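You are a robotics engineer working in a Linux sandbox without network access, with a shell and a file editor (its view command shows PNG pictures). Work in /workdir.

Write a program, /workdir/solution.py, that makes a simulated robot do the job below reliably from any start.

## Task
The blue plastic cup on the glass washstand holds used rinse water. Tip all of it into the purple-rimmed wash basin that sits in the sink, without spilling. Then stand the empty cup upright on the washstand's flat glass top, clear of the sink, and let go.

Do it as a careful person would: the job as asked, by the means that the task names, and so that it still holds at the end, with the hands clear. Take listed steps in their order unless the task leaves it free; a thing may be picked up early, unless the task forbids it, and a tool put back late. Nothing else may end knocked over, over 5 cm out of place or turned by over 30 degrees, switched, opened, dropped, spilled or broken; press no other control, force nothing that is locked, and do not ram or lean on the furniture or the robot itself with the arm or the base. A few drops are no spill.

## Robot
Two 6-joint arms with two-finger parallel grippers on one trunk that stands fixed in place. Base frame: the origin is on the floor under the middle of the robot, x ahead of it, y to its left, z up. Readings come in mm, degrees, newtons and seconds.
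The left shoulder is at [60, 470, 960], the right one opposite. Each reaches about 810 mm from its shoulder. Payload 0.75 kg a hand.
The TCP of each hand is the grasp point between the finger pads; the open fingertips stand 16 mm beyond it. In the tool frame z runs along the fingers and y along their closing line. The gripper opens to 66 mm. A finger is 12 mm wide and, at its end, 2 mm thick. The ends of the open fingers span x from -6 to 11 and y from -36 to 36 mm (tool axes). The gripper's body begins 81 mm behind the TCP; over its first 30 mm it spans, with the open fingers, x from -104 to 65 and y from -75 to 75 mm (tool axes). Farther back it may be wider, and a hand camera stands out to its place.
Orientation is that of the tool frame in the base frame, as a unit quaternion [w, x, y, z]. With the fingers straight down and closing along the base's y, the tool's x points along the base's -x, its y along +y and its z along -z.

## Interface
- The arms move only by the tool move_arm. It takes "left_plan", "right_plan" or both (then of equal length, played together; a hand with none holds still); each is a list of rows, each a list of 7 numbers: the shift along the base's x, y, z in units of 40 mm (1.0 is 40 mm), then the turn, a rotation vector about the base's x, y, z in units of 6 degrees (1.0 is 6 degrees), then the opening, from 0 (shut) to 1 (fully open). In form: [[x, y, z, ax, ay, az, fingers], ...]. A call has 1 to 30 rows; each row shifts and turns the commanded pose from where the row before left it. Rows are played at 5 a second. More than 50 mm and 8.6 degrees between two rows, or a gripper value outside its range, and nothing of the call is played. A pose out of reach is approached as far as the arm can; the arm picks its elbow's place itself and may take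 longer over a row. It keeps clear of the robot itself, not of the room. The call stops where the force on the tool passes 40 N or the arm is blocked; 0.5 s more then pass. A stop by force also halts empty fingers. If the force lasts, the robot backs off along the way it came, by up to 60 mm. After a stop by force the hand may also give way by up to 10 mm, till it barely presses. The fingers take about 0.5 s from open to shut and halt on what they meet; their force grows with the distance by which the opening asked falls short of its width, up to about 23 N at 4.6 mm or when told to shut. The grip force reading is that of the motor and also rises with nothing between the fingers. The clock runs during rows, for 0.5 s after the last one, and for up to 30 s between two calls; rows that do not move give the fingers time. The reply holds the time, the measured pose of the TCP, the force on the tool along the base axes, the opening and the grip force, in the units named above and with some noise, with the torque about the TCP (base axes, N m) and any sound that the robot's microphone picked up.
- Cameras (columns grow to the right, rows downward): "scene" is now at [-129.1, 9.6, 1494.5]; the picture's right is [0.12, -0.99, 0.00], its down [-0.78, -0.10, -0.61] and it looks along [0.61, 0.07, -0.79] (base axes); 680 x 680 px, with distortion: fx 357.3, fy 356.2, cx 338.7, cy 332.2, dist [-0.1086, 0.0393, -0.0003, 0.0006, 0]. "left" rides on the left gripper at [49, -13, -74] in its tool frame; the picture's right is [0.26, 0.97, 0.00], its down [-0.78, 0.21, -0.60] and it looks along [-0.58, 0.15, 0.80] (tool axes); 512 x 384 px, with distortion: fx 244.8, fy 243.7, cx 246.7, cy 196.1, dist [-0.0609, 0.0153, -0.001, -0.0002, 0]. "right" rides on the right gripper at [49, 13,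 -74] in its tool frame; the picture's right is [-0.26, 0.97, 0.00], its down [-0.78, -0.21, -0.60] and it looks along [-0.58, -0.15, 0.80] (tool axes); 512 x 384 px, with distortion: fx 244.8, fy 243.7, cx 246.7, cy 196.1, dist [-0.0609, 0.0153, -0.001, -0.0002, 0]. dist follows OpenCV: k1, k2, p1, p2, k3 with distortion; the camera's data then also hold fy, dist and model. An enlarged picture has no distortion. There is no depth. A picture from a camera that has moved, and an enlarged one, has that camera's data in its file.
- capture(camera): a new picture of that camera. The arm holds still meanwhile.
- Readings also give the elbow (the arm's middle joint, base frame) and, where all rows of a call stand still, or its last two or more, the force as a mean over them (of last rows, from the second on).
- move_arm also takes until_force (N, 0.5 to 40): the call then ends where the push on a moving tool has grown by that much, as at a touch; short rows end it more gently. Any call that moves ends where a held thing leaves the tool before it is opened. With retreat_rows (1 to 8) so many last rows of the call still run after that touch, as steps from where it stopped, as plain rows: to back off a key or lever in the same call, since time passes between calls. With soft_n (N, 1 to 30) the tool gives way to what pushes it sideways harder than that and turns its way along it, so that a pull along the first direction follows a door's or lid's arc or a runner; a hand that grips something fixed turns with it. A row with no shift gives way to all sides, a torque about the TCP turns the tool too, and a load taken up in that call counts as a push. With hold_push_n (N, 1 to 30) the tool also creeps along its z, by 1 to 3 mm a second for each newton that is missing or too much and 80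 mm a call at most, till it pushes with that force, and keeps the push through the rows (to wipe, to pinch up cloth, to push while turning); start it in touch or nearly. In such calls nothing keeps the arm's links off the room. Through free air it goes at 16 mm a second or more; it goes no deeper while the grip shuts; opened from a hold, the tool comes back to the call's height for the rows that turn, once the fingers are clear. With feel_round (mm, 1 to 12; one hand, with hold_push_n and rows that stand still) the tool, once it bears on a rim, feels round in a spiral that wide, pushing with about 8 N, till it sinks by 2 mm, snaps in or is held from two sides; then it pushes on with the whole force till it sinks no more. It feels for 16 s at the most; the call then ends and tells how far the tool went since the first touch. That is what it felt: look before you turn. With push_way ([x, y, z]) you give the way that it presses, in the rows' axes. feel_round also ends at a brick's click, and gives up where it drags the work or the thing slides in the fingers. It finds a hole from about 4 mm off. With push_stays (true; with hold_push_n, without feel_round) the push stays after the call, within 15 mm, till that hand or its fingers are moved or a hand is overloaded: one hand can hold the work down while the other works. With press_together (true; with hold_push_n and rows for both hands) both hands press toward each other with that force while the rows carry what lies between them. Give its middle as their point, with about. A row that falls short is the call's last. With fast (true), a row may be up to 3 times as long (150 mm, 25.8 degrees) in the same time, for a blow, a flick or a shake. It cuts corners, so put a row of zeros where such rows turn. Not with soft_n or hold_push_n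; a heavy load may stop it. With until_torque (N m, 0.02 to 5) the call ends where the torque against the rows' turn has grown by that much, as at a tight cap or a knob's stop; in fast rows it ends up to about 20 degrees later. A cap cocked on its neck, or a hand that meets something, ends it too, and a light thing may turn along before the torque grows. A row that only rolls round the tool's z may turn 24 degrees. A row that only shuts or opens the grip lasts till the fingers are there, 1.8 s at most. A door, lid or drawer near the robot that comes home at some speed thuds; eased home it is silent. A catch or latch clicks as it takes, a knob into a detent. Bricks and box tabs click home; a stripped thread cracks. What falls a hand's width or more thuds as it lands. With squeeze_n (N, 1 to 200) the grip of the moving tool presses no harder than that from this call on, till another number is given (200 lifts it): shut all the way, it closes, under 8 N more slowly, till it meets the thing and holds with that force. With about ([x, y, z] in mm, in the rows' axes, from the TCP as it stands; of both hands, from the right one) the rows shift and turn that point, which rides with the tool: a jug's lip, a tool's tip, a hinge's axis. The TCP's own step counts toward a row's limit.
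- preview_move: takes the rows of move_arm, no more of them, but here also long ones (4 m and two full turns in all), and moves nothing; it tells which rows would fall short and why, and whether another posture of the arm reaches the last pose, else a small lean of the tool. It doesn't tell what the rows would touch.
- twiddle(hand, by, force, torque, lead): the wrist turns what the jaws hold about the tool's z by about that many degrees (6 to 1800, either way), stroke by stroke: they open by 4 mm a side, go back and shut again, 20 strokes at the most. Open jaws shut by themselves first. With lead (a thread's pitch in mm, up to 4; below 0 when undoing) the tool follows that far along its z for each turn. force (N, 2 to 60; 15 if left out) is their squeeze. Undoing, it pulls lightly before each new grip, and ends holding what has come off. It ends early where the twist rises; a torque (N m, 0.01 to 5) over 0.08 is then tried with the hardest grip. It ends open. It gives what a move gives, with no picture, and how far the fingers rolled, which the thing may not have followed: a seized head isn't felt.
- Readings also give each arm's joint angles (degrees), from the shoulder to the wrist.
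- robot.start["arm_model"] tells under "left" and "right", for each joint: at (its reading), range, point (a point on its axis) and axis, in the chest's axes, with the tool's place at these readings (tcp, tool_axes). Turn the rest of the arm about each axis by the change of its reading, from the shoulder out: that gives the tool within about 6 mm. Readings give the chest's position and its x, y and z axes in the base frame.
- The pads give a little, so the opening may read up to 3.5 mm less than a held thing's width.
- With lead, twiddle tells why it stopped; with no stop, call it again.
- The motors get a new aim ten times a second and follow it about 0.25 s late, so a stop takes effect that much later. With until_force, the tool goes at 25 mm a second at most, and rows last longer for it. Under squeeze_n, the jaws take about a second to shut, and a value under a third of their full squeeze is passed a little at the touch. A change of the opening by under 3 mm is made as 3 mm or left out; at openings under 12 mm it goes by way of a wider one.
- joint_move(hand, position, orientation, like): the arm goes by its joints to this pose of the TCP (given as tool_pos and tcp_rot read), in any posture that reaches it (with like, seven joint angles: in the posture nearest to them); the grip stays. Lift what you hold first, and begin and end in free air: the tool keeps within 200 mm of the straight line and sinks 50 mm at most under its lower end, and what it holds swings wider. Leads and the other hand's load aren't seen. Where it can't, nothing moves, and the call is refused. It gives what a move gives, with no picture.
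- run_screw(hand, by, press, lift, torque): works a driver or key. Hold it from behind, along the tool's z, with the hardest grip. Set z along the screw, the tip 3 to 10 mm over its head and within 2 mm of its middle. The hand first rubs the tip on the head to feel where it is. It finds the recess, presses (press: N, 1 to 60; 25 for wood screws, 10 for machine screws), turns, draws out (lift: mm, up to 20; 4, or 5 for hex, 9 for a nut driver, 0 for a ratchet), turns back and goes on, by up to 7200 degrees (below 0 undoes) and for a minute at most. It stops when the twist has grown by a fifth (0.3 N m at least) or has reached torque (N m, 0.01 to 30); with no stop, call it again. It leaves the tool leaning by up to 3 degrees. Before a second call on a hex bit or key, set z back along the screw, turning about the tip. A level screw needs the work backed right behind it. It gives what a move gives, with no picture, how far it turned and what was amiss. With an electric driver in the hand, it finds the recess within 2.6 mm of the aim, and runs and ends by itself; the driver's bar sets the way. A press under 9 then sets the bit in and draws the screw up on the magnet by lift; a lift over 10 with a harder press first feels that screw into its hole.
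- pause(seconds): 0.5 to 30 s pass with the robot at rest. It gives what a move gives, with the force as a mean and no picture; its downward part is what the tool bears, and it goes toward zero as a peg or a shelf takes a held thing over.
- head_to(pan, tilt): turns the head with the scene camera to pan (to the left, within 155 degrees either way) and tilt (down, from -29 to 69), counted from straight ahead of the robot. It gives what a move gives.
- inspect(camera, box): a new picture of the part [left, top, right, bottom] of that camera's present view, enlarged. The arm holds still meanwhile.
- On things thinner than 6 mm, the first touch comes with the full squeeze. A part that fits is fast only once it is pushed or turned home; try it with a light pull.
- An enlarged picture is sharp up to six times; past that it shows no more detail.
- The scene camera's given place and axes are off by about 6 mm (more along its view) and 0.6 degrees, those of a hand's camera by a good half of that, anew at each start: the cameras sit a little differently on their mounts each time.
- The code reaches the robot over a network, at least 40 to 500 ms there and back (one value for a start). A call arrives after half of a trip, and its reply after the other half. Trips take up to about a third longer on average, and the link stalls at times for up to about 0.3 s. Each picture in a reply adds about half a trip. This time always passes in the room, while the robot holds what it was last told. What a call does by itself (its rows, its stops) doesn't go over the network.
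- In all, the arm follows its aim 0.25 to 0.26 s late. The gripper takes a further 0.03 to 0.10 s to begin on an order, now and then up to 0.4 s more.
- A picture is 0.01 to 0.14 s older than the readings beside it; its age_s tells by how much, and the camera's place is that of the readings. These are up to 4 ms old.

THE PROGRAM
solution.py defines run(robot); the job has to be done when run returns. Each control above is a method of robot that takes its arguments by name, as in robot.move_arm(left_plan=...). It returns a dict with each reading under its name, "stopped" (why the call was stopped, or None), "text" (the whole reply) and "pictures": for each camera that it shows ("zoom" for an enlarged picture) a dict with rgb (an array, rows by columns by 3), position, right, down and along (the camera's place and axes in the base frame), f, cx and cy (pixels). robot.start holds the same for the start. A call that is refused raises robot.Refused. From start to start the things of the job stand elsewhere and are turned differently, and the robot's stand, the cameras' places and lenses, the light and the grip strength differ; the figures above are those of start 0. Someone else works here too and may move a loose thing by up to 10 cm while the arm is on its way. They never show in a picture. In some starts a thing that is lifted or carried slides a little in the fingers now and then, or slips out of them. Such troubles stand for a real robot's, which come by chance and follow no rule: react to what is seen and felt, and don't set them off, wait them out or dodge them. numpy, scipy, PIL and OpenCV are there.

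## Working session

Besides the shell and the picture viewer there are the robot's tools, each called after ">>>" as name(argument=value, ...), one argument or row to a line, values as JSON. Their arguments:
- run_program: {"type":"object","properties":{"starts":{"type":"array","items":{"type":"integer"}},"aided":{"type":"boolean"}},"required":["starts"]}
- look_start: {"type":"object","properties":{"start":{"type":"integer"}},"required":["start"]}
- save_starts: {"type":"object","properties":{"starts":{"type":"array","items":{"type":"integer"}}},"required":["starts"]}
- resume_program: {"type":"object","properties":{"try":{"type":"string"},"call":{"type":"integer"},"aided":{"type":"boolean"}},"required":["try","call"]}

Start 0 reads:
time: 0.0
left_tool_pos: [256.9, 331.0, 1194.3]
left_tcp_rot: [-0.004, 0.001, 1.0, 0.004]
left_force: [0.0, 0.9, 0.3]
left_ft_torque: [-0.04, -0.03, 0.02]
left_opening: 65.9
left_finger_force: 0.0
left_joint angles: [35.3, -16.4, 0.0, 80.8, -0.1, 116.2, 35.2]
left_elbow: [37.0, 486.0, 1265.0]
right_tool_pos: [300.3, -469.9, 1158.2]
right_tcp_rot: [-0.004, -0.002, 1.0, 0.0]
right_force: [-0.1, -0.4, -0.3]
right_ft_torque: [0.02, -0.05, 0.01]
right_opening: 65.9
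right_finger_force: 0.1
right_joint angles: [0.0, -19.2, 0.0, 90.8, 0.0, 108.9, -0.2]
right_elbow: [16.9, -469.9, 1263.1]
chest position: [-0.2, -0.1, 959.9]
chest axes: [[1.0, 0.0, 0.0], [0.0, 1.0, 0.0], [0.0, 0.0, 1.0]]
head pan, tilt: [7.0, 52.2]
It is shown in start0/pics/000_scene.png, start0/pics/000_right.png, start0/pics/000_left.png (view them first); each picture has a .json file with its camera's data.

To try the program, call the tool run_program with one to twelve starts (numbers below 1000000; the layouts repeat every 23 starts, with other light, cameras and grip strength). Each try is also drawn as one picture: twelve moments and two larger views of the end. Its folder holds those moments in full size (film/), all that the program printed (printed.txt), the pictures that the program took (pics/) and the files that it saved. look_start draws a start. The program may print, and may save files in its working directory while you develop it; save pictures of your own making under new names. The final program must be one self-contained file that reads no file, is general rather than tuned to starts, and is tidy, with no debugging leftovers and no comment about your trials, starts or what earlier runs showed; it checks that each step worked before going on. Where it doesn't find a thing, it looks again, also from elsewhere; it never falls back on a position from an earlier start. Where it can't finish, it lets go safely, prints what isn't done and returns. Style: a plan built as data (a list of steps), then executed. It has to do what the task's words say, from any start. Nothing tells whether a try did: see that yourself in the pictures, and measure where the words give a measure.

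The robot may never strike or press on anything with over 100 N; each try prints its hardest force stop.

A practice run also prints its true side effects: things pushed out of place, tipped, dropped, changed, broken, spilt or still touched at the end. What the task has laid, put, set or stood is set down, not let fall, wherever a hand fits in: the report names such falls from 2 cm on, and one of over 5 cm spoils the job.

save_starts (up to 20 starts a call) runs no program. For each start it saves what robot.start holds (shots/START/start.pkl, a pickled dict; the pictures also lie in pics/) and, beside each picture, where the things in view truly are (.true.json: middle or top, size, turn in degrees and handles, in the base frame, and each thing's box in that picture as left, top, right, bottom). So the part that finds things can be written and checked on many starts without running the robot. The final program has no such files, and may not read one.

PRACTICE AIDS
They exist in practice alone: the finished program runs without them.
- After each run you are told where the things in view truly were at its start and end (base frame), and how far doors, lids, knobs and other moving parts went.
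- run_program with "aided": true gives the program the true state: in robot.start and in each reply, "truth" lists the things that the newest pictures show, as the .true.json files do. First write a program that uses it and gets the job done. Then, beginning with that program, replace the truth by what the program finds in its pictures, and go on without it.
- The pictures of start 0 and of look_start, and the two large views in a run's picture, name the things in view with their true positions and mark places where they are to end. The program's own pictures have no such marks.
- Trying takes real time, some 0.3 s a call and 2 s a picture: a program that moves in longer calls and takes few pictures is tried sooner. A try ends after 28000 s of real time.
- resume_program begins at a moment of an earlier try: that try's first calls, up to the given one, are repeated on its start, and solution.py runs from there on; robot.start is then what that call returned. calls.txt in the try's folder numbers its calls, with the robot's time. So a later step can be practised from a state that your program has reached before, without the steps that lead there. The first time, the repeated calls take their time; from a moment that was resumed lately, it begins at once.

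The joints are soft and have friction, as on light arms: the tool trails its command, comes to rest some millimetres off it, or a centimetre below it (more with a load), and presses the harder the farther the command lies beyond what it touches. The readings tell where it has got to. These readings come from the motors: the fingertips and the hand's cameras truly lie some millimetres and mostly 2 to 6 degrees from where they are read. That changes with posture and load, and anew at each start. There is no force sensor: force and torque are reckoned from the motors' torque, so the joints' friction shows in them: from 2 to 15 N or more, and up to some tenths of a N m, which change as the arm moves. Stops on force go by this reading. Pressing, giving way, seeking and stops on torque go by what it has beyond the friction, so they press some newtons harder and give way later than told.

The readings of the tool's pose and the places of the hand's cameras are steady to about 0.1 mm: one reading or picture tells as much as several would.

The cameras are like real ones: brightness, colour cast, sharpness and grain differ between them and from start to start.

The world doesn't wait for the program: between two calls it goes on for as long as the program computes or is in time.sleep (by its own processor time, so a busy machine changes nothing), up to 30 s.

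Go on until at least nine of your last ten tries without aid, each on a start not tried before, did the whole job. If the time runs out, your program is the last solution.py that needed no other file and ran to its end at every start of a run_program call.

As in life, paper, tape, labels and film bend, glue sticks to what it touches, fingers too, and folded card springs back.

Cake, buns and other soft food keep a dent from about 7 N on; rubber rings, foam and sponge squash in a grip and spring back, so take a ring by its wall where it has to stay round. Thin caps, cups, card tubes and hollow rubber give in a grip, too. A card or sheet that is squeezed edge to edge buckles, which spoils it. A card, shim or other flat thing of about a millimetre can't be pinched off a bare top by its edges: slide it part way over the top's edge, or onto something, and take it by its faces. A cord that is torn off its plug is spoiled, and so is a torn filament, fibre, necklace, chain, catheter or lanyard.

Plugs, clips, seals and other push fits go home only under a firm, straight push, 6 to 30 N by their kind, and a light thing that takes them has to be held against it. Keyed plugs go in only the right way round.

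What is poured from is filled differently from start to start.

```bash
cd /workdir; ls -laR . | head -50; cat start0/pics/*.json; nproc; free -g; python3 -V
```

```text
.:
total 16
drwxr-xr-x  4 agent agent 4096 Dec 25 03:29 .
drwxr-xr-x 22 root  root  4096 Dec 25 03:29 ..
drwxr-xr-x  2 agent agent 4096 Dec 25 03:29 pics
drwxr-xr-x  3 agent agent 4096 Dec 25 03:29 start0

./pics:
total 8
drwxr-xr-x 2 agent agent 4096 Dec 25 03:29 .
drwxr-xr-x 4 agent agent 4096 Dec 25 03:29 ..

./start0:
total 12
drwxr-xr-x 3 agent agent 4096 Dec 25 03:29 .
drwxr-xr-x 4 agent agent 4096 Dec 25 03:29 ..
drwxr-xr-x 2 agent agent 4096 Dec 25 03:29 pics

./start0/pics:
total 948
drwxr-xr-x 2 agent agent   4096 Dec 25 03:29 .
drwxr-xr-x 3 agent agent   4096 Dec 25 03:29 ..
-rw-r--r-- 1 agent agent    272 Jan  1  1970 000_left.json
-rw-r--r-- 1 agent agent 245358 Jan  1  1970 000_left.png
-rw-r--r-- 1 agent agent    276 Jan  1  1970 000_right.json
-rw-r--r-- 1 agent agent 186997 Jan  1  1970 000_right.png
-rw-r--r-- 1 agent agent    274 Jan  1  1970 000_scene.json
-rw-r--r-- 1 agent agent 512516 Jan  1  1970 000_scene.png
{"position": [208.6, 318.4, 1269.5], "right": [-0.2552, 0.9668, 0.0074], "down": [0.78, 0.2014, 0.5925], "along": [0.5714, 0.157, -0.8055], "f": 244.8, "cx": 246.7, "cy": 196.1, "fy": 243.7, "dist": [-0.0609, 0.0153, -0.001, -0.0002, 0], "model": "radial", "age_s": 0.129}{"position": [252.3, -457.7, 1232.9], "right": [0.2527, 0.9676, -0.002], "down": [0.7812, -0.2027, 0.5905], "along": [0.5709, -0.1508, -0.807], "f": 244.8, "cx": 246.7, "cy": 196.1, "fy": 243.7, "dist": [-0.0609, 0.0153, -0.001, -0.0002, 0], "model": "radial", "age_s": 0.131}{"position": [-129.1, 9.6, 1494.5], "right": [0.1222, -0.9925, 0.0], "down": [-0.7847, -0.0966, -0.6124], "along": [0.6078, 0.0749, -0.7906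], "f": 357.3, "cx": 338.7, "cy": 332.2, "fy": 356.2, "dist": [-0.1086, 0.0393, -0.0003, 0.0006, 0], "model": "radial", "age_s": 0.124}2
               total        used        free      shared  buff/cache   available
Mem:               3           0           3           0           0           3
Swap:              0           0           0
Python 3.13.15
```

View /workdir/start0/pics/000_scene.png

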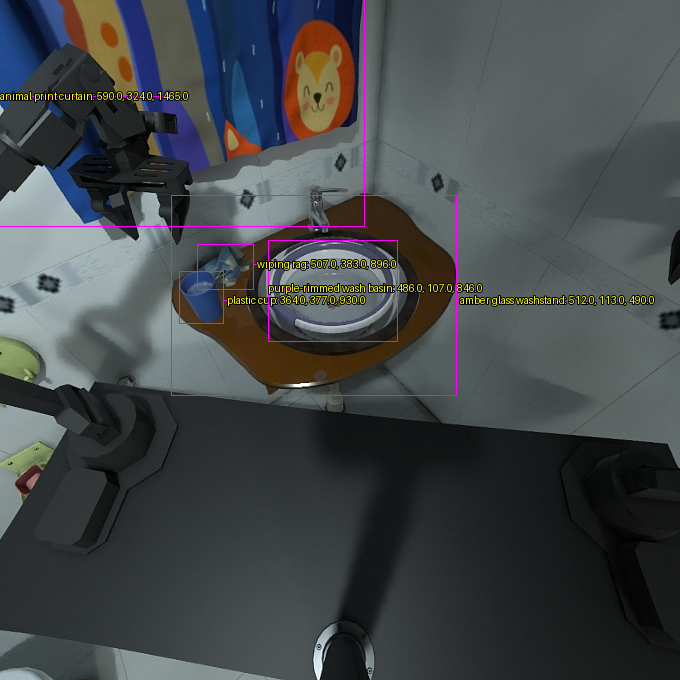

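View /workdir/start0/pics/000_right.png

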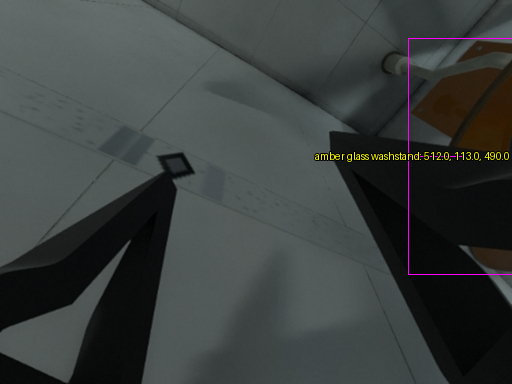

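View /workdir/start0/pics/000_left.png

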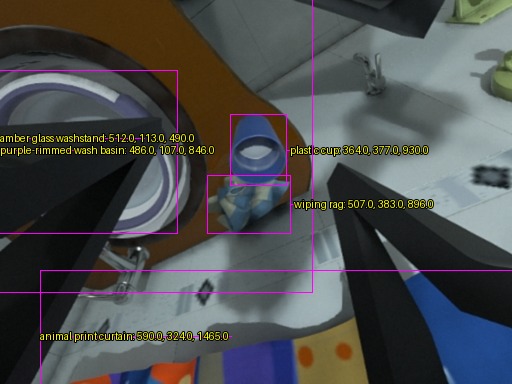

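>>> save_starts(
  starts=[0,1,2,3,4,5,6,7,8,9,10,11,12,13,14,15,16,17,18,19],
)

```text
shots/0: start.pkl, pics/000_scene.true.json, pics/000_right.true.json, pics/000_left.true.json
shots/1: start.pkl, pics/000_scene.true.json, pics/000_right.true.json, pics/000_left.true.json
shots/2: start.pkl, pics/000_scene.true.json, pics/000_right.true.json, pics/000_left.true.json
shots/3: start.pkl, pics/000_scene.true.json, pics/000_right.true.json, pics/000_left.true.json
shots/4: start.pkl, pics/000_scene.true.json, pics/000_right.true.json, pics/000_left.true.json
shots/5: start.pkl, pics/000_scene.true.json, pics/000_right.true.json, pics/000_left.true.json
shots/6: start.pkl, pics/000_scene.true.json, pics/000_right.true.json, pics/000_left.true.json
shots/7: start.pkl, pics/000_scene.true.json, pics/000_right.true.json, pics/000_left.true.json
shots/8: start.pkl, pics/000_scene.true.json, pics/000_right.true.json, pics/000_left.true.json
shots/9: start.pkl, pics/000_scene.true.json, pics/000_right.true.json, pics/000_left.true.json
shots/10: start.pkl, pics/000_scene.true.json, pics/000_right.true.json, pics/000_left.true.json
shots/11: start.pkl, pics/000_scene.true.json, pics/000_right.true.json, pics/000_left.true.json
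shots/12: start.pkl, pics/000_scene.true.json, pics/000_right.true.json, pics/000_left.true.json
shots/13: start.pkl, pics/000_scene.true.json, pics/000_right.true.json, pics/000_left.true.json
shots/14: start.pkl, pics/000_scene.true.json, pics/000_right.true.json, pics/000_left.true.json
shots/15: start.pkl, pics/000_scene.true.json, pics/000_right.true.json, pics/000_left.true.json
shots/16: start.pkl, pics/000_scene.true.json, pics/000_right.true.json, pics/000_left.true.json
shots/17: start.pkl, pics/000_scene.true.json, pics/000_right.true.json, pics/000_left.true.json
shots/18: start.pkl, pics/000_scene.true.json, pics/000_right.true.json, pics/000_left.true.json
shots/19: start.pkl, pics/000_scene.true.json, pics/000_right.true.json, pics/000_left.true.json
```

```bash
cd /workdir; ls shots/0 shots/0/pics; cat shots/0/pics/000_scene.true.json; echo; python3 -c "
import pickle
s=pickle.load(open('shots/0/start.pkl','rb'))
for k,v in s.items():
    if k=='pictures':
        for c,p in v.items(): print(c,{a:(b if a!='rgb' else b.shape) for a,b in p.items()})
    else: print(k,':',v)
"
```

```text
shots/0:
pics
start.pkl

shots/0/pics:
000_left.json
000_left.png
000_left.true.json
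000_right.json
000_right.png
000_right.true.json
000_scene.json
000_scene.png
000_scene.true.json
{"time_s": 0.0, "things": [{"name": "plastic cup", "centre": [364.0, 377.0, 930.0], "size": [74.0, 72.0, 100.0], "yaw": 59.0, "tilt": 0, "foot_top_z": [880.0, 980.0], "box": [179, 271, 223, 323]}, {"name": "purple-rimmed wash basin", "centre": [486.0, 107.0, 846.0], "size": [320.0, 307.0, 116.0], "yaw": -42.0, "tilt": 0, "foot_top_z": [788.0, 904.0], "handles": [[371.0, 211.0, 898.0], [602.0, 4.0, 898.0]], "box": [268, 240, 397, 341]}, {"name": "amber glass washstand", "centre": [512.0, 113.0, 490.0], "size": [711.0, 526.0, 780.0], "yaw": -45.0, "tilt": 0, "foot_top_z": [100.0, 880.0], "box": [171, 195, 456, 395]}, {"name": "wiping rag", "centre": [507.0, 383.0, 896.0], "corners": [[572.0, 413.0, 880.0], [447.0, 468.0, 881.0], [431.0, 391.0, 890.0], [551.0, 327.0, 887.0]], "top_z": 934.0, "own_corners": [[447.0, 468.0, 881.0], [431.0, 391.0, 890.0], [551.0, 327.0, 887.0], [537.0, 367.0, 883.0]], "lies_open": 0.38, "box": [197, 244, 253, 289]}, {"name": "animal print curtain", "centre": [590.0, 324.0, 1465.0], "corners": [[854.0, 76.0, 1559.0], [358.0, 563.0, 1698.0], [341.0, 542.0, 1168.0], [849.0, 62.0, 1800.0]], "top_z": 1800.0, "own_corners": [[341.0, 540.0, 1137.0], [836.0, 89.0, 1131.0], [849.0, 62.0, 1800.0], [356.0, 554.0, 1800.0]], "lies_open": 0.05, "box": [-23, -30, 364, 226]}]}
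stopped : None
text : time: 0.0
left_tool_pos: [256.9, 331.0, 1194.3]
left_tcp_rot: [-0.004, 0.001, 1.0, 0.004]
left_force: [0.0, 0.9, 0.3]
left_ft_torque: [-0.04, -0.03, 0.02]
left_opening: 65.9
left_finger_force: 0.0
left_joint angles: [35.3, -16.4, 0.0, 80.8, -0.1, 116.2, 35.2]
left_elbow: [37.0, 486.0, 1265.0]
right_tool_pos: [300.3, -469.9, 1158.2]
right_tcp_rot: [-0.004, -0.002, 1.0, 0.0]
right_force: [-0.1, -0.4, -0.3]
right_ft_torque: [0.02, -0.05, 0.01]
right_opening: 65.9
right_finger_force: 0.1
right_joint angles: [0.0, -19.2, 0.0, 90.8, 0.0, 108.9, -0.2]
right_elbow: [16.9, -469.9, 1263.1]
chest position: [-0.2, -0.1, 959.9]
chest axes: [[1.0, 0.0, 0.0], [0.0, 1.0, 0.0], [0.0, 0.0, 1.0]]
head pan, tilt: [7.0, 52.2]
time : 0.0
left_tool_pos : [256.9, 331.0, 1194.3]
left_tcp_rot : [-0.004, 0.001, 1.0, 0.004]
left_force : [0.0, 0.9, 0.3]
left_ft_torque : [-0.04, -0.03, 0.02]
left_opening : 65.9
left_finger_force : 0.0
left_joint angles : [35.3, -16.4, 0.0, 80.8, -0.1, 116.2, 35.2]
left_elbow : [37.0, 486.0, 1265.0]
right_tool_pos : [300.3, -469.9, 1158.2]
right_tcp_rot : [-0.004, -0.002, 1.0, 0.0]
right_force : [-0.1, -0.4, -0.3]
right_ft_torque : [0.02, -0.05, 0.01]
right_opening : 65.9
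right_finger_force : 0.1
right_joint angles : [0.0, -19.2, 0.0, 90.8, 0.0, 108.9, -0.2]
right_elbow : [16.9, -469.9, 1263.1]
chest position : [-0.2, -0.1, 959.9]
chest axes : [[1.0, 0.0, 0.0], [0.0, 1.0, 0.0], [0.0, 0.0, 1.0]]
head pan, tilt : [7.0, 52.2]
scene {'position': array([-129.1,    9.6, 1494.5]), 'right': array([ 0.1222, -0.9925,  0.    ]), 'down': array([-0.7847, -0.0966, -0.6124]), 'along': array([ 0.6078,  0.0749, -0.7906]), 'f': 357.3, 'cx': 338.7, 'cy': 332.2, 'fy': 356.2, 'dist': array([-0.1086,  0.0393, -0.0003,  0.0006,  0.    ]), 'model': 'radial', 'age_s': 0.124, 'rgb': (680, 680, 3)}
right {'position': array([ 252.3, -457.7, 1232.9]), 'right': array([ 0.2527,  0.9676, -0.002 ]), 'down': array([ 0.7812, -0.2027,  0.5905]), 'along': array([ 0.5709, -0.1508, -0.807 ]), 'f': 244.8, 'cx': 246.7, 'cy': 196.1, 'fy': 243.7, 'dist': array([-0.0609,  0.0153, -0.001 , -0.0002,  0.    ]), 'model': 'radial', 'age_s': 0.131, 'rgb': (384, 512, 3)}
left {'position': array([ 208.6,  318.4, 1269.5]), 'right': array([-0.2552,  0.9668,  0.0074]), 'down': array([0.78  , 0.2014, 0.5925]), 'along': array([ 0.5714,  0.157 , -0.8055]), 'f': 244.8, 'cx': 246.7, 'cy': 196.1, 'fy': 243.7, 'dist': array([-0.0609,  0.0153, -0.001 , -0.0002,  0.    ]), 'model': 'radial', 'age_s': 0.129, 'rgb': (384, 512, 3)}
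arm_model : {'left': {'at': [35.31, -16.4, 0.0, 80.82, -0.06, 116.15, 35.18], 'range': [[-175.0, 175.0], [-104.0, 70.0], [0.0, 0.0], [2.0, 178.0], [-175.0, 175.0], [-105.0, 126.0], [-175.0, 175.0]], 'point': [[60.0, 470.0, -48.0], [60.0, 470.0, 0.0], [60.0, 470.0, 0.0], [37.5, 485.9, 304.6], [184.7, 381.7, 391.0], [258.3, 329.6, 434.2], [257.5, 330.2, 329.4]], 'axis': [[0.0, 0.0, -1.0], [0.578, 0.816, 0.0], [0.0, 0.0, 0.0], [0.578, 0.816, 0.0], [-0.736, 0.5213, -0.4319], [0.5776, 0.8163, 0.001], [0.0075, -0.0065, 1.0]], 'slides': [False, False, False, False, False, False, False], 'tcp': [256.9, 330.8, 234.4], 'tool_axes': [[-1.0, 0.001, 0.0067], [0.0011, 1.0, 0.0065], [-0.0067, 0.0065, -1.0]]}, 'right': {'at': [-0.01, -19.22, 0.0, 90.77, 0.05, 108.94, -0.21], 'range': [[-175.0, 175.0], [-104.0, 70.0], [0.0, 0.0], [2.0, 178.0], [-175.0, 175.0], [-105.0, 126.0], [-175.0, 175.0]], 'point': [[60.0, -470.0, -48.1], [60.0, -470.0, 0.0], [60.0, -470.0, 0.0], [17.5, -470.0, 302.9], [207.2, -470.0, 366.2], [302.1, -470.0, 397.8], [301.2, -470.0, 293.1]], 'axis': [[0.0, 0.0, 1.0], [0.0001, 1.0, 0.0], [0.0, 0.0, 0.0], [0.0001, 1.0, 0.0], [0.9486, -0.0001, 0.3164], [-0.0001, 1.0, 0.0008], [-0.0087, 0.0008, -1.0]], 'slides': [False, False, False, False, False, False, False], 'tcp': [300.4, -469.9, 198.1], 'tool_axes': [[-1.0, -0.003, 0.0079], [-0.003, 1.0, 0.0008], [-0.0079, 0.0008, -1.0]]}}
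```

```bash
cd /workdir; python3 -c "
import pickle,json
for i in range(20):
    s=pickle.load(open(f'shots/{i}/start.pkl','rb'))
    t=json.load(open(f'shots/{i}/pics/000_scene.true.json'))
    print(i, s['left_tool_pos'], s['right_tool_pos'], s['chest position'], s['head pan, tilt'], s['pictures']['scene']['position'])
    for o in (t if isinstance(t,list) else t.get('things',t)):
        print('    ',o)
"
```

```text
0 [256.9, 331.0, 1194.3] [300.3, -469.9, 1158.2] [-0.2, -0.1, 959.9] [7.0, 52.2] [-129.1    9.6 1494.5]
     {'name': 'plastic cup', 'centre': [364.0, 377.0, 930.0], 'size': [74.0, 72.0, 100.0], 'yaw': 59.0, 'tilt': 0, 'foot_top_z': [880.0, 980.0], 'box': [179, 271, 223, 323]}
     {'name': 'purple-rimmed wash basin', 'centre': [486.0, 107.0, 846.0], 'size': [320.0, 307.0, 116.0], 'yaw': -42.0, 'tilt': 0, 'foot_top_z': [788.0, 904.0], 'handles': [[371.0, 211.0, 898.0], [602.0, 4.0, 898.0]], 'box': [268, 240, 397, 341]}
     {'name': 'amber glass washstand', 'centre': [512.0, 113.0, 490.0], 'size': [711.0, 526.0, 780.0], 'yaw': -45.0, 'tilt': 0, 'foot_top_z': [100.0, 880.0], 'box': [171, 195, 456, 395]}
     {'name': 'wiping rag', 'centre': [507.0, 383.0, 896.0], 'corners': [[572.0, 413.0, 880.0], [447.0, 468.0, 881.0], [431.0, 391.0, 890.0], [551.0, 327.0, 887.0]], 'top_z': 934.0, 'own_corners': [[447.0, 468.0, 881.0], [431.0, 391.0, 890.0], [551.0, 327.0, 887.0], [537.0, 367.0, 883.0]], 'lies_open': 0.38, 'box': [197, 244, 253, 289]}
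     {'name': 'animal print curtain', 'centre': [590.0, 324.0, 1465.0], 'corners': [[854.0, 76.0, 1559.0], [358.0, 563.0, 1698.0], [341.0, 542.0, 1168.0], [849.0, 62.0, 1800.0]], 'top_z': 1800.0, 'own_corners': [[341.0, 540.0, 1137.0], [836.0, 89.0, 1131.0], [849.0, 62.0, 1800.0], [356.0, 554.0, 1800.0]], 'lies_open': 0.05, 'box': [-23, -30, 364, 226]}
1 [331.8, 344.1, 1146.5] [300.5, -470.1, 1158.7] [0.0, -0.1, 959.8] [6.9, 48.3] [-125.2    9.9 1500. ]
     {'name': 'plastic cup', 'centre': [319.0, 312.0, 930.0], 'size': [74.0, 72.0, 100.0], 'yaw': 41.0, 'tilt': 0, 'foot_top_z': [880.0, 980.0], 'box': [200, 313, 241, 365]}
     {'name': 'purple-rimmed wash basin', 'centre': [486.0, 107.0, 846.0], 'size': [320.0, 307.0, 116.0], 'yaw': -42.0, 'tilt': 0, 'foot_top_z': [788.0, 904.0], 'handles': [[371.0, 211.0, 898.0], [602.0, 4.0, 898.0]], 'box': [266, 266, 391, 364]}
     {'name': 'amber glass washstand', 'centre': [512.0, 113.0, 490.0], 'size': [711.0, 526.0, 780.0], 'yaw': -45.0, 'tilt': 0, 'foot_top_z': [100.0, 880.0], 'box': [170, 223, 447, 418]}
     {'name': 'wiping rag', 'centre': [507.0, 383.0, 896.0], 'corners': [[572.0, 413.0, 880.0], [447.0, 468.0, 881.0], [431.0, 391.0, 890.0], [551.0, 327.0, 887.0]], 'top_z': 934.0, 'own_corners': [[447.0, 468.0, 881.0], [431.0, 391.0, 890.0], [551.0, 327.0, 887.0], [537.0, 367.0, 883.0]], 'lies_open': 0.38, 'box': [186, 270, 250, 315]}
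     {'name': 'animal print curtain', 'centre': [590.0, 324.0, 1465.0], 'corners': [[854.0, 76.0, 1559.0], [358.0, 563.0, 1698.0], [341.0, 542.0, 1168.0], [849.0, 62.0, 1800.0]], 'top_z': 1800.0, 'own_corners': [[341.0, 540.0, 1137.0], [836.0, 89.0, 1131.0], [849.0, 62.0, 1800.0], [356.0, 554.0, 1800.0]], 'lies_open': 0.05, 'box': [-26, -32, 357, 253]}
     {'name': 'mixer lever', 'centre': [711.0, 174.0, 998.0], 'handles': [[693.0, 116.0, 1014.0]], 'moves': 'turns', 'axis': [-0.95, 0.3, 0.0], 'pivot': [718.0, 196.0, 986.0], 'now': -0.0, 'shut_open': [0.0, 28.0], 'box': [302, 213, 342, 227]}
     {'name': 'mixer collar', 'centre': [715.0, 184.0, 979.0], 'moves': 'turns', 'axis': [0.0, 0.0, 1.0], 'pivot': [715.0, 184.0, 980.0], 'now': 50.2, 'shut_open': [-60.0, 60.0], 'box': [303, 224, 317, 230]}
2 [272.2, 318.3, 1147.1] [300.7, -470.2, 1158.5] [0.0, 0.0, 960.1] [8.5, 50.9] [-128.    11.7 1496.4]
     {'name': 'plastic cup', 'centre': [402.0, 318.0, 930.0], 'size': [74.0, 72.0, 100.0], 'yaw': -36.0, 'tilt': 0, 'foot_top_z': [880.0, 980.0], 'box': [228, 274, 262, 320]}
     {'name': 'purple-rimmed wash basin', 'centre': [522.0, 72.0, 846.0], 'size': [320.0, 307.0, 116.0], 'yaw': -42.0, 'tilt': 0, 'foot_top_z': [788.0, 904.0], 'handles': [[407.0, 176.0, 898.0], [637.0, -32.0, 898.0]], 'box': [293, 253, 403, 338]}
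     {'name': 'amber glass washstand', 'centre': [548.0, 77.0, 490.0], 'size': [711.0, 526.0, 780.0], 'yaw': -45.0, 'tilt': 0, 'foot_top_z': [100.0, 880.0], 'box': [209, 217, 453, 388]}
     {'name': 'wiping rag', 'centre': [542.0, 347.0, 896.0], 'corners': [[607.0, 377.0, 880.0], [482.0, 432.0, 881.0], [467.0, 356.0, 890.0], [586.0, 291.0, 887.0]], 'top_z': 934.0, 'own_corners': [[482.0, 432.0, 881.0], [467.0, 356.0, 890.0], [586.0, 291.0, 887.0], [573.0, 332.0, 883.0]], 'lies_open': 0.38, 'box': [223, 254, 279, 289]}
3 [264.5, 324.8, 1192.5] [300.3, -470.4, 1158.1] [-0.1, -0.1, 960.0] [4.7, 57.8] [-135.1    5.8 1487.1]
     {'name': 'plastic cup', 'centre': [378.0, 371.0, 930.0], 'size': [74.0, 72.0, 100.0], 'yaw': -49.0, 'tilt': 0, 'foot_top_z': [880.0, 980.0], 'box': [191, 241, 230, 288]}
     {'name': 'purple-rimmed wash basin', 'centre': [486.0, 107.0, 846.0], 'size': [320.0, 307.0, 116.0], 'yaw': -42.0, 'tilt': 0, 'foot_top_z': [788.0, 904.0], 'handles': [[371.0, 211.0, 898.0], [602.0, 4.0, 898.0]], 'box': [264, 216, 375, 304]}
     {'name': 'amber glass washstand', 'centre': [512.0, 113.0, 490.0], 'size': [711.0, 526.0, 780.0], 'yaw': -45.0, 'tilt': 0, 'foot_top_z': [100.0, 880.0], 'box': [179, 175, 427, 353]}
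     {'name': 'wiping rag', 'centre': [507.0, 383.0, 896.0], 'corners': [[572.0, 413.0, 880.0], [447.0, 468.0, 881.0], [431.0, 391.0, 890.0], [551.0, 327.0, 887.0]], 'top_z': 934.0, 'own_corners': [[447.0, 468.0, 881.0], [431.0, 391.0, 890.0], [551.0, 327.0, 887.0], [537.0, 367.0, 883.0]], 'lies_open': 0.38, 'box': [208, 222, 250, 262]}
     {'name': 'animal print curtain', 'centre': [590.0, 324.0, 1465.0], 'corners': [[854.0, 76.0, 1559.0], [358.0, 563.0, 1698.0], [341.0, 542.0, 1168.0], [849.0, 62.0, 1800.0]], 'top_z': 1800.0, 'own_corners': [[341.0, 540.0, 1137.0], [836.0, 89.0, 1131.0], [849.0, 62.0, 1800.0], [356.0, 554.0, 1800.0]], 'lies_open': 0.05, 'box': [-61, -67, 339, 206]}
4 [257.7, 381.9, 1146.4] [300.4, -469.9, 1158.3] [0.0, 0.1, 960.0] [8.5, 51.0] [-123.3   12.4 1490.2]
     {'name': 'plastic cup', 'centre': [342.0, 332.0, 930.0], 'size': [74.0, 72.0, 100.0], 'yaw': 87.0, 'tilt': 0, 'foot_top_z': [880.0, 980.0], 'box': [189, 277, 233, 332]}
     {'name': 'purple-rimmed wash basin', 'centre': [486.0, 107.0, 846.0], 'size': [320.0, 307.0, 116.0], 'yaw': -42.0, 'tilt': 0, 'foot_top_z': [788.0, 904.0], 'handles': [[371.0, 211.0, 898.0], [602.0, 4.0, 898.0]], 'box': [266, 239, 400, 346]}
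     {'name': 'amber glass washstand', 'centre': [512.0, 113.0, 490.0], 'size': [711.0, 526.0, 780.0], 'yaw': -45.0, 'tilt': 0, 'foot_top_z': [100.0, 880.0], 'box': [162, 193, 463, 402]}
     {'name': 'wiping rag', 'centre': [507.0, 383.0, 896.0], 'corners': [[572.0, 413.0, 880.0], [447.0, 468.0, 881.0], [431.0, 391.0, 890.0], [551.0, 327.0, 887.0]], 'top_z': 934.0, 'own_corners': [[447.0, 468.0, 881.0], [431.0, 391.0, 890.0], [551.0, 327.0, 887.0], [537.0, 367.0, 883.0]], 'lies_open': 0.38, 'box': [181, 240, 250, 284]}
5 [314.1, 363.3, 1147.1] [300.8, -469.6, 1158.7] [0.1, -0.1, 960.0] [19.1, 41.2] [-123.3   29.  1510.6]
     {'name': 'plastic cup', 'centre': [394.0, 301.0, 930.0], 'size': [74.0, 72.0, 100.0], 'yaw': 98.0, 'tilt': 0, 'foot_top_z': [880.0, 980.0], 'box': [285, 330, 315, 375]}
     {'name': 'purple-rimmed wash basin', 'centre': [557.0, 107.0, 846.0], 'size': [320.0, 307.0, 116.0], 'yaw': -42.0, 'tilt': 0, 'foot_top_z': [788.0, 904.0], 'handles': [[442.0, 211.0, 898.0], [672.0, 4.0, 898.0]], 'box': [332, 307, 440, 390]}
     {'name': 'amber glass washstand', 'centre': [583.0, 113.0, 490.0], 'size': [711.0, 526.0, 780.0], 'yaw': -45.0, 'tilt': 0, 'foot_top_z': [100.0, 880.0], 'box': [255, 276, 491, 433]}
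     {'name': 'wiping rag', 'centre': [577.0, 383.0, 896.0], 'corners': [[642.0, 413.0, 880.0], [518.0, 468.0, 881.0], [502.0, 391.0, 890.0], [621.0, 327.0, 887.0]], 'top_z': 934.0, 'own_corners': [[518.0, 468.0, 881.0], [502.0, 391.0, 890.0], [621.0, 327.0, 887.0], [608.0, 367.0, 883.0]], 'lies_open': 0.38, 'box': [269, 299, 323, 332]}
6 [265.8, 388.7, 1218.7] [300.3, -469.8, 1158.4] [-0.0, 0.0, 960.2] [4.4, 57.7] [-134.9    5.5 1487.3]
     {'name': 'plastic cup', 'centre': [366.0, 354.0, 930.0], 'size': [74.0, 72.0, 100.0], 'yaw': 40.0, 'tilt': 0, 'foot_top_z': [880.0, 980.0], 'box': [199, 245, 237, 290]}
     {'name': 'purple-rimmed wash basin', 'centre': [486.0, 107.0, 846.0], 'size': [320.0, 307.0, 116.0], 'yaw': -42.0, 'tilt': 0, 'foot_top_z': [788.0, 904.0], 'handles': [[371.0, 211.0, 898.0], [602.0, 4.0, 898.0]], 'box': [266, 218, 374, 303]}
     {'name': 'amber glass washstand', 'centre': [512.0, 113.0, 490.0], 'size': [711.0, 526.0, 780.0], 'yaw': -45.0, 'tilt': 0, 'foot_top_z': [100.0, 880.0], 'box': [183, 180, 424, 353]}
     {'name': 'wiping rag', 'centre': [507.0, 383.0, 896.0], 'corners': [[572.0, 413.0, 880.0], [447.0, 468.0, 881.0], [431.0, 391.0, 890.0], [551.0, 327.0, 887.0]], 'top_z': 934.0, 'own_corners': [[447.0, 468.0, 881.0], [431.0, 391.0, 890.0], [551.0, 327.0, 887.0], [537.0, 367.0, 883.0]], 'lies_open': 0.38, 'box': [197, 223, 252, 260]}
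     {'name': 'animal print curtain', 'centre': [590.0, 324.0, 1465.0], 'corners': [[854.0, 76.0, 1559.0], [358.0, 563.0, 1698.0], [341.0, 542.0, 1168.0], [849.0, 62.0, 1800.0]], 'top_z': 1800.0, 'own_corners': [[341.0, 540.0, 1137.0], [836.0, 89.0, 1131.0], [849.0, 62.0, 1800.0], [356.0, 554.0, 1800.0]], 'lies_open': 0.05, 'box': [-46, -67, 338, 206]}
7 [300.3, 469.9, 1157.6] [290.1, -203.6, 1146.2] [0.0, 0.0, 960.2] [-22.4, 60.4] [-143.2  -26.3 1483.9]
     {'name': 'plastic cup', 'centre': [481.0, -4.0, 930.0], 'size': [74.0, 72.0, 100.0], 'yaw': 98.0, 'tilt': 0, 'foot_top_z': [880.0, 980.0], 'box': [224, 227, 260, 273]}
     {'name': 'purple-rimmed wash basin', 'centre': [420.0, -268.0, 846.0], 'size': [320.0, 307.0, 116.0], 'yaw': -87.0, 'tilt': 0, 'foot_top_z': [788.0, 904.0], 'handles': [[412.0, -113.0, 898.0], [428.0, -423.0, 898.0]], 'box': [287, 214, 398, 300]}
     {'name': 'amber glass washstand', 'centre': [442.0, -283.0, 490.0], 'size': [711.0, 526.0, 780.0], 'yaw': -90.0, 'tilt': 0, 'foot_top_z': [100.0, 880.0], 'box': [215, 181, 456, 332]}
     {'name': 'mixer lever', 'centre': [626.0, -380.0, 998.0], 'handles': [[572.0, -409.0, 1014.0]], 'moves': 'turns', 'axis': [-0.46, 0.89, 0.0], 'pivot': [646.0, -369.0, 986.0], 'now': -0.0, 'shut_open': [0.0, 28.0], 'box': [347, 166, 357, 175]}
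     {'name': 'mixer collar', 'centre': [636.0, -375.0, 979.0], 'moves': 'turns', 'axis': [0.0, 0.0, 1.0], 'pivot': [636.0, -375.0, 980.0], 'now': 50.2, 'shut_open': [-60.0, 60.0]}
     {'name': 'wiping rag', 'centre': [629.0, -88.0, 896.0], 'corners': [[696.0, -113.0, 880.0], [647.0, 14.0, 881.0], [581.0, -29.0, 890.0], [620.0, -159.0, 887.0]], 'top_z': 934.0, 'own_corners': [[647.0, 14.0, 881.0], [581.0, -29.0, 890.0], [620.0, -159.0, 887.0], [640.0, -121.0, 883.0]], 'lies_open': 0.38, 'box': [231, 202, 287, 238]}
8 [269.3, 394.5, 1186.0] [300.7, -469.5, 1158.2] [0.0, 0.1, 960.1] [9.0, 47.7] [-125.1   13.  1500.9]
     {'name': 'plastic cup', 'centre': [354.0, 334.0, 930.0], 'size': [74.0, 72.0, 100.0], 'yaw': 69.0, 'tilt': 0, 'foot_top_z': [880.0, 980.0], 'box': [190, 305, 235, 362]}
     {'name': 'purple-rimmed wash basin', 'centre': [486.0, 107.0, 846.0], 'size': [320.0, 307.0, 116.0], 'yaw': -42.0, 'tilt': 0, 'foot_top_z': [788.0, 904.0], 'handles': [[371.0, 211.0, 898.0], [602.0, 4.0, 898.0]], 'box': [268, 270, 407, 380]}
     {'name': 'amber glass washstand', 'centre': [512.0, 113.0, 490.0], 'size': [711.0, 526.0, 780.0], 'yaw': -45.0, 'tilt': 0, 'foot_top_z': [100.0, 880.0], 'box': [163, 222, 472, 435]}
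     {'name': 'wiping rag', 'centre': [507.0, 383.0, 896.0], 'corners': [[572.0, 413.0, 880.0], [447.0, 468.0, 881.0], [431.0, 391.0, 890.0], [551.0, 327.0, 887.0]], 'top_z': 934.0, 'own_corners': [[447.0, 468.0, 881.0], [431.0, 391.0, 890.0], [551.0, 327.0, 887.0], [537.0, 367.0, 883.0]], 'lies_open': 0.38, 'box': [180, 271, 253, 316]}
     {'name': 'animal print curtain', 'centre': [590.0, 324.0, 1465.0], 'corners': [[854.0, 76.0, 1559.0], [358.0, 563.0, 1698.0], [341.0, 542.0, 1168.0], [849.0, 62.0, 1800.0]], 'top_z': 1800.0, 'own_corners': [[341.0, 540.0, 1137.0], [836.0, 89.0, 1131.0], [849.0, 62.0, 1800.0], [356.0, 554.0, 1800.0]], 'lies_open': 0.05, 'box': [-16, -22, 383, 242]}
9 [237.3, 345.1, 1147.5] [300.2, -470.1, 1158.3] [-0.1, 0.1, 960.0] [4.3, 54.2] [-130.9    5.7 1491.9]
     {'name': 'plastic cup', 'centre': [337.0, 326.0, 930.0], 'size': [74.0, 72.0, 100.0], 'yaw': 41.0, 'tilt': 0, 'foot_top_z': [880.0, 980.0], 'box': [212, 284, 249, 327]}
     {'name': 'purple-rimmed wash basin', 'centre': [486.0, 107.0, 846.0], 'size': [320.0, 307.0, 116.0], 'yaw': -42.0, 'tilt': 0, 'foot_top_z': [788.0, 904.0], 'handles': [[371.0, 211.0, 898.0], [602.0, 4.0, 898.0]], 'box': [270, 249, 372, 330]}
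     {'name': 'amber glass washstand', 'centre': [512.0, 113.0, 490.0], 'size': [711.0, 526.0, 780.0], 'yaw': -45.0, 'tilt': 0, 'foot_top_z': [100.0, 880.0], 'box': [191, 212, 419, 375]}
     {'name': 'wiping rag', 'centre': [507.0, 383.0, 896.0], 'corners': [[572.0, 413.0, 880.0], [447.0, 468.0, 881.0], [431.0, 391.0, 890.0], [551.0, 327.0, 887.0]], 'top_z': 934.0, 'own_corners': [[447.0, 468.0, 881.0], [431.0, 391.0, 890.0], [551.0, 327.0, 887.0], [537.0, 367.0, 883.0]], 'lies_open': 0.38, 'box': [205, 255, 257, 289]}
10 [288.8, 302.4, 1146.5] [300.2, -470.1, 1158.4] [0.1, -0.1, 959.9] [5.9, 47.2] [-124.     8.5 1501.7]
     {'name': 'plastic cup', 'centre': [435.0, 303.0, 930.0], 'size': [74.0, 72.0, 100.0], 'yaw': -127.0, 'tilt': 0, 'foot_top_z': [880.0, 980.0], 'box': [222, 292, 257, 339]}
     {'name': 'purple-rimmed wash basin', 'centre': [522.0, 72.0, 846.0], 'size': [320.0, 307.0, 116.0], 'yaw': -42.0, 'tilt': 0, 'foot_top_z': [788.0, 904.0], 'handles': [[407.0, 176.0, 898.0], [637.0, -32.0, 898.0]], 'box': [281, 275, 395, 365]}
     {'name': 'amber glass washstand', 'centre': [548.0, 77.0, 490.0], 'size': [711.0, 526.0, 780.0], 'yaw': -45.0, 'tilt': 0, 'foot_top_z': [100.0, 880.0], 'box': [192, 237, 446, 418]}
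     {'name': 'wiping rag', 'centre': [542.0, 347.0, 896.0], 'corners': [[607.0, 377.0, 880.0], [482.0, 432.0, 881.0], [467.0, 356.0, 890.0], [586.0, 291.0, 887.0]], 'top_z': 934.0, 'own_corners': [[482.0, 432.0, 881.0], [467.0, 356.0, 890.0], [586.0, 291.0, 887.0], [573.0, 332.0, 883.0]], 'lies_open': 0.38, 'box': [207, 279, 266, 316]}
11 [273.2, 317.6, 1187.1] [300.1, -469.8, 1158.3] [0.1, 0.1, 960.1] [9.2, 52.2] [-129.5   12.6 1494.6]
     {'name': 'plastic cup', 'centre': [362.0, 328.0, 930.0], 'size': [74.0, 72.0, 100.0], 'yaw': 54.0, 'tilt': 0, 'foot_top_z': [880.0, 980.0], 'box': [236, 283, 269, 325]}
     {'name': 'purple-rimmed wash basin', 'centre': [486.0, 107.0, 846.0], 'size': [320.0, 307.0, 116.0], 'yaw': -42.0, 'tilt': 0, 'foot_top_z': [788.0, 904.0], 'handles': [[371.0, 211.0, 898.0], [602.0, 4.0, 898.0]], 'box': [290, 260, 395, 342]}
     {'name': 'amber glass washstand', 'centre': [512.0, 113.0, 490.0], 'size': [711.0, 526.0, 780.0], 'yaw': -45.0, 'tilt': 0, 'foot_top_z': [100.0, 880.0], 'box': [212, 224, 444, 383]}
     {'name': 'wiping rag', 'centre': [507.0, 383.0, 896.0], 'corners': [[572.0, 413.0, 880.0], [447.0, 468.0, 881.0], [431.0, 391.0, 890.0], [551.0, 327.0, 887.0]], 'top_z': 934.0, 'own_corners': [[447.0, 468.0, 881.0], [431.0, 391.0, 890.0], [551.0, 327.0, 887.0], [537.0, 367.0, 883.0]], 'lies_open': 0.38, 'box': [225, 260, 278, 293]}
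     {'name': 'animal print curtain', 'centre': [590.0, 324.0, 1465.0], 'corners': [[854.0, 76.0, 1559.0], [358.0, 563.0, 1698.0], [341.0, 542.0, 1168.0], [849.0, 62.0, 1800.0]], 'top_z': 1800.0, 'own_corners': [[341.0, 540.0, 1137.0], [836.0, 89.0, 1131.0], [849.0, 62.0, 1800.0], [356.0, 554.0, 1800.0]], 'lies_open': 0.05, 'box': [-64, -75, 387, 241]}
12 [331.1, 328.2, 1146.9] [300.1, -470.6, 1158.3] [-0.0, -0.2, 959.8] [14.3, 52.1] [-127.6   20.3 1490.4]
     {'name': 'plastic cup', 'centre': [414.0, 301.0, 930.0], 'size': [74.0, 72.0, 100.0], 'yaw': -49.0, 'tilt': 0, 'foot_top_z': [880.0, 980.0], 'box': [261, 251, 296, 302]}
     {'name': 'purple-rimmed wash basin', 'centre': [557.0, 107.0, 846.0], 'size': [320.0, 307.0, 116.0], 'yaw': -42.0, 'tilt': 0, 'foot_top_z': [788.0, 904.0], 'handles': [[442.0, 211.0, 898.0], [672.0, 4.0, 898.0]], 'box': [314, 227, 435, 318]}
     {'name': 'amber glass washstand', 'centre': [583.0, 113.0, 490.0], 'size': [711.0, 526.0, 780.0], 'yaw': -45.0, 'tilt': 0, 'foot_top_z': [100.0, 880.0], 'box': [223, 189, 493, 376]}
     {'name': 'wiping rag', 'centre': [577.0, 383.0, 896.0], 'corners': [[642.0, 413.0, 880.0], [518.0, 468.0, 881.0], [502.0, 391.0, 890.0], [621.0, 327.0, 887.0]], 'top_z': 934.0, 'own_corners': [[518.0, 468.0, 881.0], [502.0, 391.0, 890.0], [621.0, 327.0, 887.0], [608.0, 367.0, 883.0]], 'lies_open': 0.38, 'box': [239, 223, 301, 261]}
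13 [364.5, 381.3, 1147.1] [300.5, -470.4, 1158.2] [-0.1, -0.0, 960.1] [5.3, 47.1] [-123.7    7.6 1501.8]
     {'name': 'plastic cup', 'centre': [416.0, 322.0, 930.0], 'size': [74.0, 72.0, 100.0], 'yaw': 126.0, 'tilt': 0, 'foot_top_z': [880.0, 980.0], 'box': [188, 288, 231, 344]}
     {'name': 'purple-rimmed wash basin', 'centre': [522.0, 72.0, 846.0], 'size': [320.0, 307.0, 116.0], 'yaw': -42.0, 'tilt': 0, 'foot_top_z': [788.0, 904.0], 'handles': [[407.0, 176.0, 898.0], [637.0, -32.0, 898.0]], 'box': [269, 261, 407, 369]}
     {'name': 'amber glass washstand', 'centre': [548.0, 77.0, 490.0], 'size': [711.0, 526.0, 780.0], 'yaw': -45.0, 'tilt': 0, 'foot_top_z': [100.0, 880.0], 'box': [163, 214, 468, 432]}
     {'name': 'wiping rag', 'centre': [542.0, 347.0, 896.0], 'corners': [[607.0, 377.0, 880.0], [482.0, 432.0, 881.0], [467.0, 356.0, 890.0], [586.0, 291.0, 887.0]], 'top_z': 934.0, 'own_corners': [[482.0, 432.0, 881.0], [467.0, 356.0, 890.0], [586.0, 291.0, 887.0], [573.0, 332.0, 883.0]], 'lies_open': 0.38, 'box': [180, 266, 251, 310]}
     {'name': 'animal print curtain', 'centre': [625.0, 289.0, 1465.0], 'corners': [[889.0, 41.0, 1559.0], [393.0, 527.0, 1698.0], [376.0, 506.0, 1168.0], [885.0, 26.0, 1800.0]], 'top_z': 1800.0, 'own_corners': [[377.0, 504.0, 1137.0], [871.0, 53.0, 1131.0], [885.0, 26.0, 1800.0], [392.0, 519.0, 1800.0]], 'lies_open': 0.05, 'box': [-15, -21, 370, 244]}
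14 [308.0, 326.9, 1147.1] [300.3, -470.5, 1158.7] [0.1, 0.2, 959.8] [11.3, 46.3] [-124.4   16.6 1502.9]
     {'name': 'plastic cup', 'centre': [370.0, 276.0, 930.0], 'size': [74.0, 72.0, 100.0], 'yaw': 139.0, 'tilt': 0, 'foot_top_z': [880.0, 980.0], 'box': [266, 314, 295, 355]}
     {'name': 'purple-rimmed wash basin', 'centre': [522.0, 72.0, 846.0], 'size': [320.0, 307.0, 116.0], 'yaw': -42.0, 'tilt': 0, 'foot_top_z': [788.0, 904.0], 'handles': [[407.0, 176.0, 898.0], [637.0, -32.0, 898.0]], 'box': [313, 287, 411, 365]}
     {'name': 'amber glass washstand', 'centre': [548.0, 77.0, 490.0], 'size': [711.0, 526.0, 780.0], 'yaw': -45.0, 'tilt': 0, 'foot_top_z': [100.0, 880.0], 'box': [238, 254, 456, 406]}
     {'name': 'wiping rag', 'centre': [542.0, 347.0, 896.0], 'corners': [[607.0, 377.0, 880.0], [482.0, 432.0, 881.0], [467.0, 356.0, 890.0], [586.0, 291.0, 887.0]], 'top_z': 934.0, 'own_corners': [[482.0, 432.0, 881.0], [467.0, 356.0, 890.0], [586.0, 291.0, 887.0], [573.0, 332.0, 883.0]], 'lies_open': 0.38, 'box': [250, 286, 300, 317]}
15 [281.3, 342.6, 1146.9] [300.2, -470.0, 1158.4] [0.1, 0.1, 960.1] [10.0, 55.4] [-133.1   13.  1490.3]
     {'name': 'plastic cup', 'centre': [345.0, 318.0, 930.0], 'size': [74.0, 72.0, 100.0], 'yaw': -64.0, 'tilt': 0, 'foot_top_z': [880.0, 980.0], 'box': [215, 246, 258, 302]}
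     {'name': 'purple-rimmed wash basin', 'centre': [486.0, 107.0, 846.0], 'size': [320.0, 307.0, 116.0], 'yaw': -42.0, 'tilt': 0, 'foot_top_z': [788.0, 904.0], 'handles': [[371.0, 211.0, 898.0], [602.0, 4.0, 898.0]], 'box': [284, 211, 421, 318]}
     {'name': 'amber glass washstand', 'centre': [512.0, 113.0, 490.0], 'size': [711.0, 526.0, 780.0], 'yaw': -45.0, 'tilt': 0, 'foot_top_z': [100.0, 880.0], 'box': [180, 163, 486, 373]}
     {'name': 'wiping rag', 'centre': [507.0, 383.0, 896.0], 'corners': [[572.0, 413.0, 880.0], [447.0, 468.0, 881.0], [431.0, 391.0, 890.0], [551.0, 327.0, 887.0]], 'top_z': 934.0, 'own_corners': [[447.0, 468.0, 881.0], [431.0, 391.0, 890.0], [551.0, 327.0, 887.0], [537.0, 367.0, 883.0]], 'lies_open': 0.38, 'box': [199, 210, 268, 254]}
     {'name': 'animal print curtain', 'centre': [590.0, 324.0, 1465.0], 'corners': [[854.0, 76.0, 1559.0], [358.0, 563.0, 1698.0], [341.0, 542.0, 1168.0], [849.0, 62.0, 1800.0]], 'top_z': 1800.0, 'own_corners': [[341.0, 540.0, 1137.0], [836.0, 89.0, 1131.0], [849.0, 62.0, 1800.0], [356.0, 554.0, 1800.0]], 'lies_open': 0.05, 'box': [-18, -24, 398, 184]}
16 [281.4, 310.5, 1146.7] [300.8, -470.6, 1158.2] [0.2, 0.1, 959.9] [6.7, 48.9] [-125.7    9.6 1499.1]
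     {'name': 'plastic cup', 'centre': [358.0, 315.0, 930.0], 'size': [74.0, 72.0, 100.0], 'yaw': 51.0, 'tilt': 0, 'foot_top_z': [880.0, 980.0], 'box': [206, 301, 246, 353]}
     {'name': 'purple-rimmed wash basin', 'centre': [486.0, 107.0, 846.0], 'size': [320.0, 307.0, 116.0], 'yaw': -42.0, 'tilt': 0, 'foot_top_z': [788.0, 904.0], 'handles': [[371.0, 211.0, 898.0], [602.0, 4.0, 898.0]], 'box': [267, 267, 392, 365]}
     {'name': 'amber glass washstand', 'centre': [512.0, 113.0, 490.0], 'size': [711.0, 526.0, 780.0], 'yaw': -45.0, 'tilt': 0, 'foot_top_z': [100.0, 880.0], 'box': [172, 223, 450, 418]}
     {'name': 'wiping rag', 'centre': [507.0, 383.0, 896.0], 'corners': [[572.0, 413.0, 880.0], [447.0, 468.0, 881.0], [431.0, 391.0, 890.0], [551.0, 327.0, 887.0]], 'top_z': 934.0, 'own_corners': [[447.0, 468.0, 881.0], [431.0, 391.0, 890.0], [551.0, 327.0, 887.0], [537.0, 367.0, 883.0]], 'lies_open': 0.38, 'box': [188, 271, 252, 312]}
     {'name': 'animal print curtain', 'centre': [590.0, 324.0, 1465.0], 'corners': [[854.0, 76.0, 1559.0], [358.0, 563.0, 1698.0], [341.0, 542.0, 1168.0], [849.0, 62.0, 1800.0]], 'top_z': 1800.0, 'own_corners': [[341.0, 540.0, 1137.0], [836.0, 89.0, 1131.0], [849.0, 62.0, 1800.0], [356.0, 554.0, 1800.0]], 'lies_open': 0.05, 'box': [-26, -32, 360, 254]}
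17 [283.3, 308.1, 1146.8] [300.5, -469.8, 1158.3] [0.1, 0.1, 960.0] [4.3, 46.0] [-122.6    6.3 1503.4]
     {'name': 'plastic cup', 'centre': [349.0, 269.0, 930.0], 'size': [74.0, 72.0, 100.0], 'yaw': -57.0, 'tilt': 0, 'foot_top_z': [880.0, 980.0], 'box': [217, 329, 256, 380]}
     {'name': 'purple-rimmed wash basin', 'centre': [522.0, 72.0, 846.0], 'size': [320.0, 307.0, 116.0], 'yaw': -42.0, 'tilt': 0, 'foot_top_z': [788.0, 904.0], 'handles': [[407.0, 176.0, 898.0], [637.0, -32.0, 898.0]], 'box': [275, 281, 395, 375]}
     {'name': 'amber glass washstand', 'centre': [548.0, 77.0, 490.0], 'size': [711.0, 526.0, 780.0], 'yaw': -45.0, 'tilt': 0, 'foot_top_z': [100.0, 880.0], 'box': [181, 239, 448, 433]}
     {'name': 'wiping rag', 'centre': [542.0, 347.0, 896.0], 'corners': [[607.0, 377.0, 880.0], [482.0, 432.0, 881.0], [467.0, 356.0, 890.0], [586.0, 291.0, 887.0]], 'top_z': 934.0, 'own_corners': [[482.0, 432.0, 881.0], [467.0, 356.0, 890.0], [586.0, 291.0, 887.0], [573.0, 332.0, 883.0]], 'lies_open': 0.38, 'box': [196, 287, 258, 330]}
18 [258.8, 329.0, 1147.2] [300.4, -469.8, 1158.6] [-0.1, -0.1, 960.0] [5.8, 52.8] [-129.5    7.9 1493.8]
     {'name': 'plastic cup', 'centre': [359.0, 332.0, 930.0], 'size': [74.0, 72.0, 100.0], 'yaw': -6.0, 'tilt': 0, 'foot_top_z': [880.0, 980.0], 'box': [217, 285, 252, 327]}
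     {'name': 'purple-rimmed wash basin', 'centre': [486.0, 107.0, 846.0], 'size': [320.0, 307.0, 116.0], 'yaw': -42.0, 'tilt': 0, 'foot_top_z': [788.0, 904.0], 'handles': [[371.0, 211.0, 898.0], [602.0, 4.0, 898.0]], 'box': [275, 256, 378, 338]}
     {'name': 'amber glass washstand', 'centre': [512.0, 113.0, 490.0], 'size': [711.0, 526.0, 780.0], 'yaw': -45.0, 'tilt': 0, 'foot_top_z': [100.0, 880.0], 'box': [195, 219, 425, 382]}
     {'name': 'wiping rag', 'centre': [507.0, 383.0, 896.0], 'corners': [[572.0, 413.0, 880.0], [447.0, 468.0, 881.0], [431.0, 391.0, 890.0], [551.0, 327.0, 887.0]], 'top_z': 934.0, 'own_corners': [[447.0, 468.0, 881.0], [431.0, 391.0, 890.0], [551.0, 327.0, 887.0], [537.0, 367.0, 883.0]], 'lies_open': 0.38, 'box': [208, 260, 261, 294]}
19 [324.0, 423.3, 1175.3] [300.4, -470.2, 1157.8] [-0.1, -0.1, 960.0] [5.8, 53.6] [-130.4    7.7 1492.7]
     {'name': 'plastic cup', 'centre': [344.0, 323.0, 930.0], 'size': [74.0, 72.0, 100.0], 'yaw': -135.0, 'tilt': 0, 'foot_top_z': [880.0, 980.0], 'box': [209, 277, 248, 324]}
     {'name': 'purple-rimmed wash basin', 'centre': [486.0, 107.0, 846.0], 'size': [320.0, 307.0, 116.0], 'yaw': -42.0, 'tilt': 0, 'foot_top_z': [788.0, 904.0], 'handles': [[371.0, 211.0, 898.0], [602.0, 4.0, 898.0]], 'box': [270, 241, 384, 331]}
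     {'name': 'amber glass washstand', 'centre': [512.0, 113.0, 490.0], 'size': [711.0, 526.0, 780.0], 'yaw': -45.0, 'tilt': 0, 'foot_top_z': [100.0, 880.0], 'box': [183, 201, 436, 381]}
     {'name': 'wiping rag', 'centre': [507.0, 383.0, 896.0], 'corners': [[572.0, 413.0, 880.0], [447.0, 468.0, 881.0], [431.0, 391.0, 890.0], [551.0, 327.0, 887.0]], 'top_z': 934.0, 'own_corners': [[447.0, 468.0, 881.0], [431.0, 391.0, 890.0], [551.0, 327.0, 887.0], [537.0, 367.0, 883.0]], 'lies_open': 0.38, 'box': [198, 246, 256, 284]}
     {'name': 'animal print curtain', 'centre': [590.0, 324.0, 1465.0], 'corners': [[854.0, 76.0, 1559.0], [358.0, 563.0, 1698.0], [341.0, 542.0, 1168.0], [849.0, 62.0, 1800.0]], 'top_z': 1800.0, 'own_corners': [[341.0, 540.0, 1137.0], [836.0, 89.0, 1131.0], [849.0, 62.0, 1800.0], [356.0, 554.0, 1800.0]], 'lies_open': 0.05, 'box': [-45, -51, 351, 231]}
```

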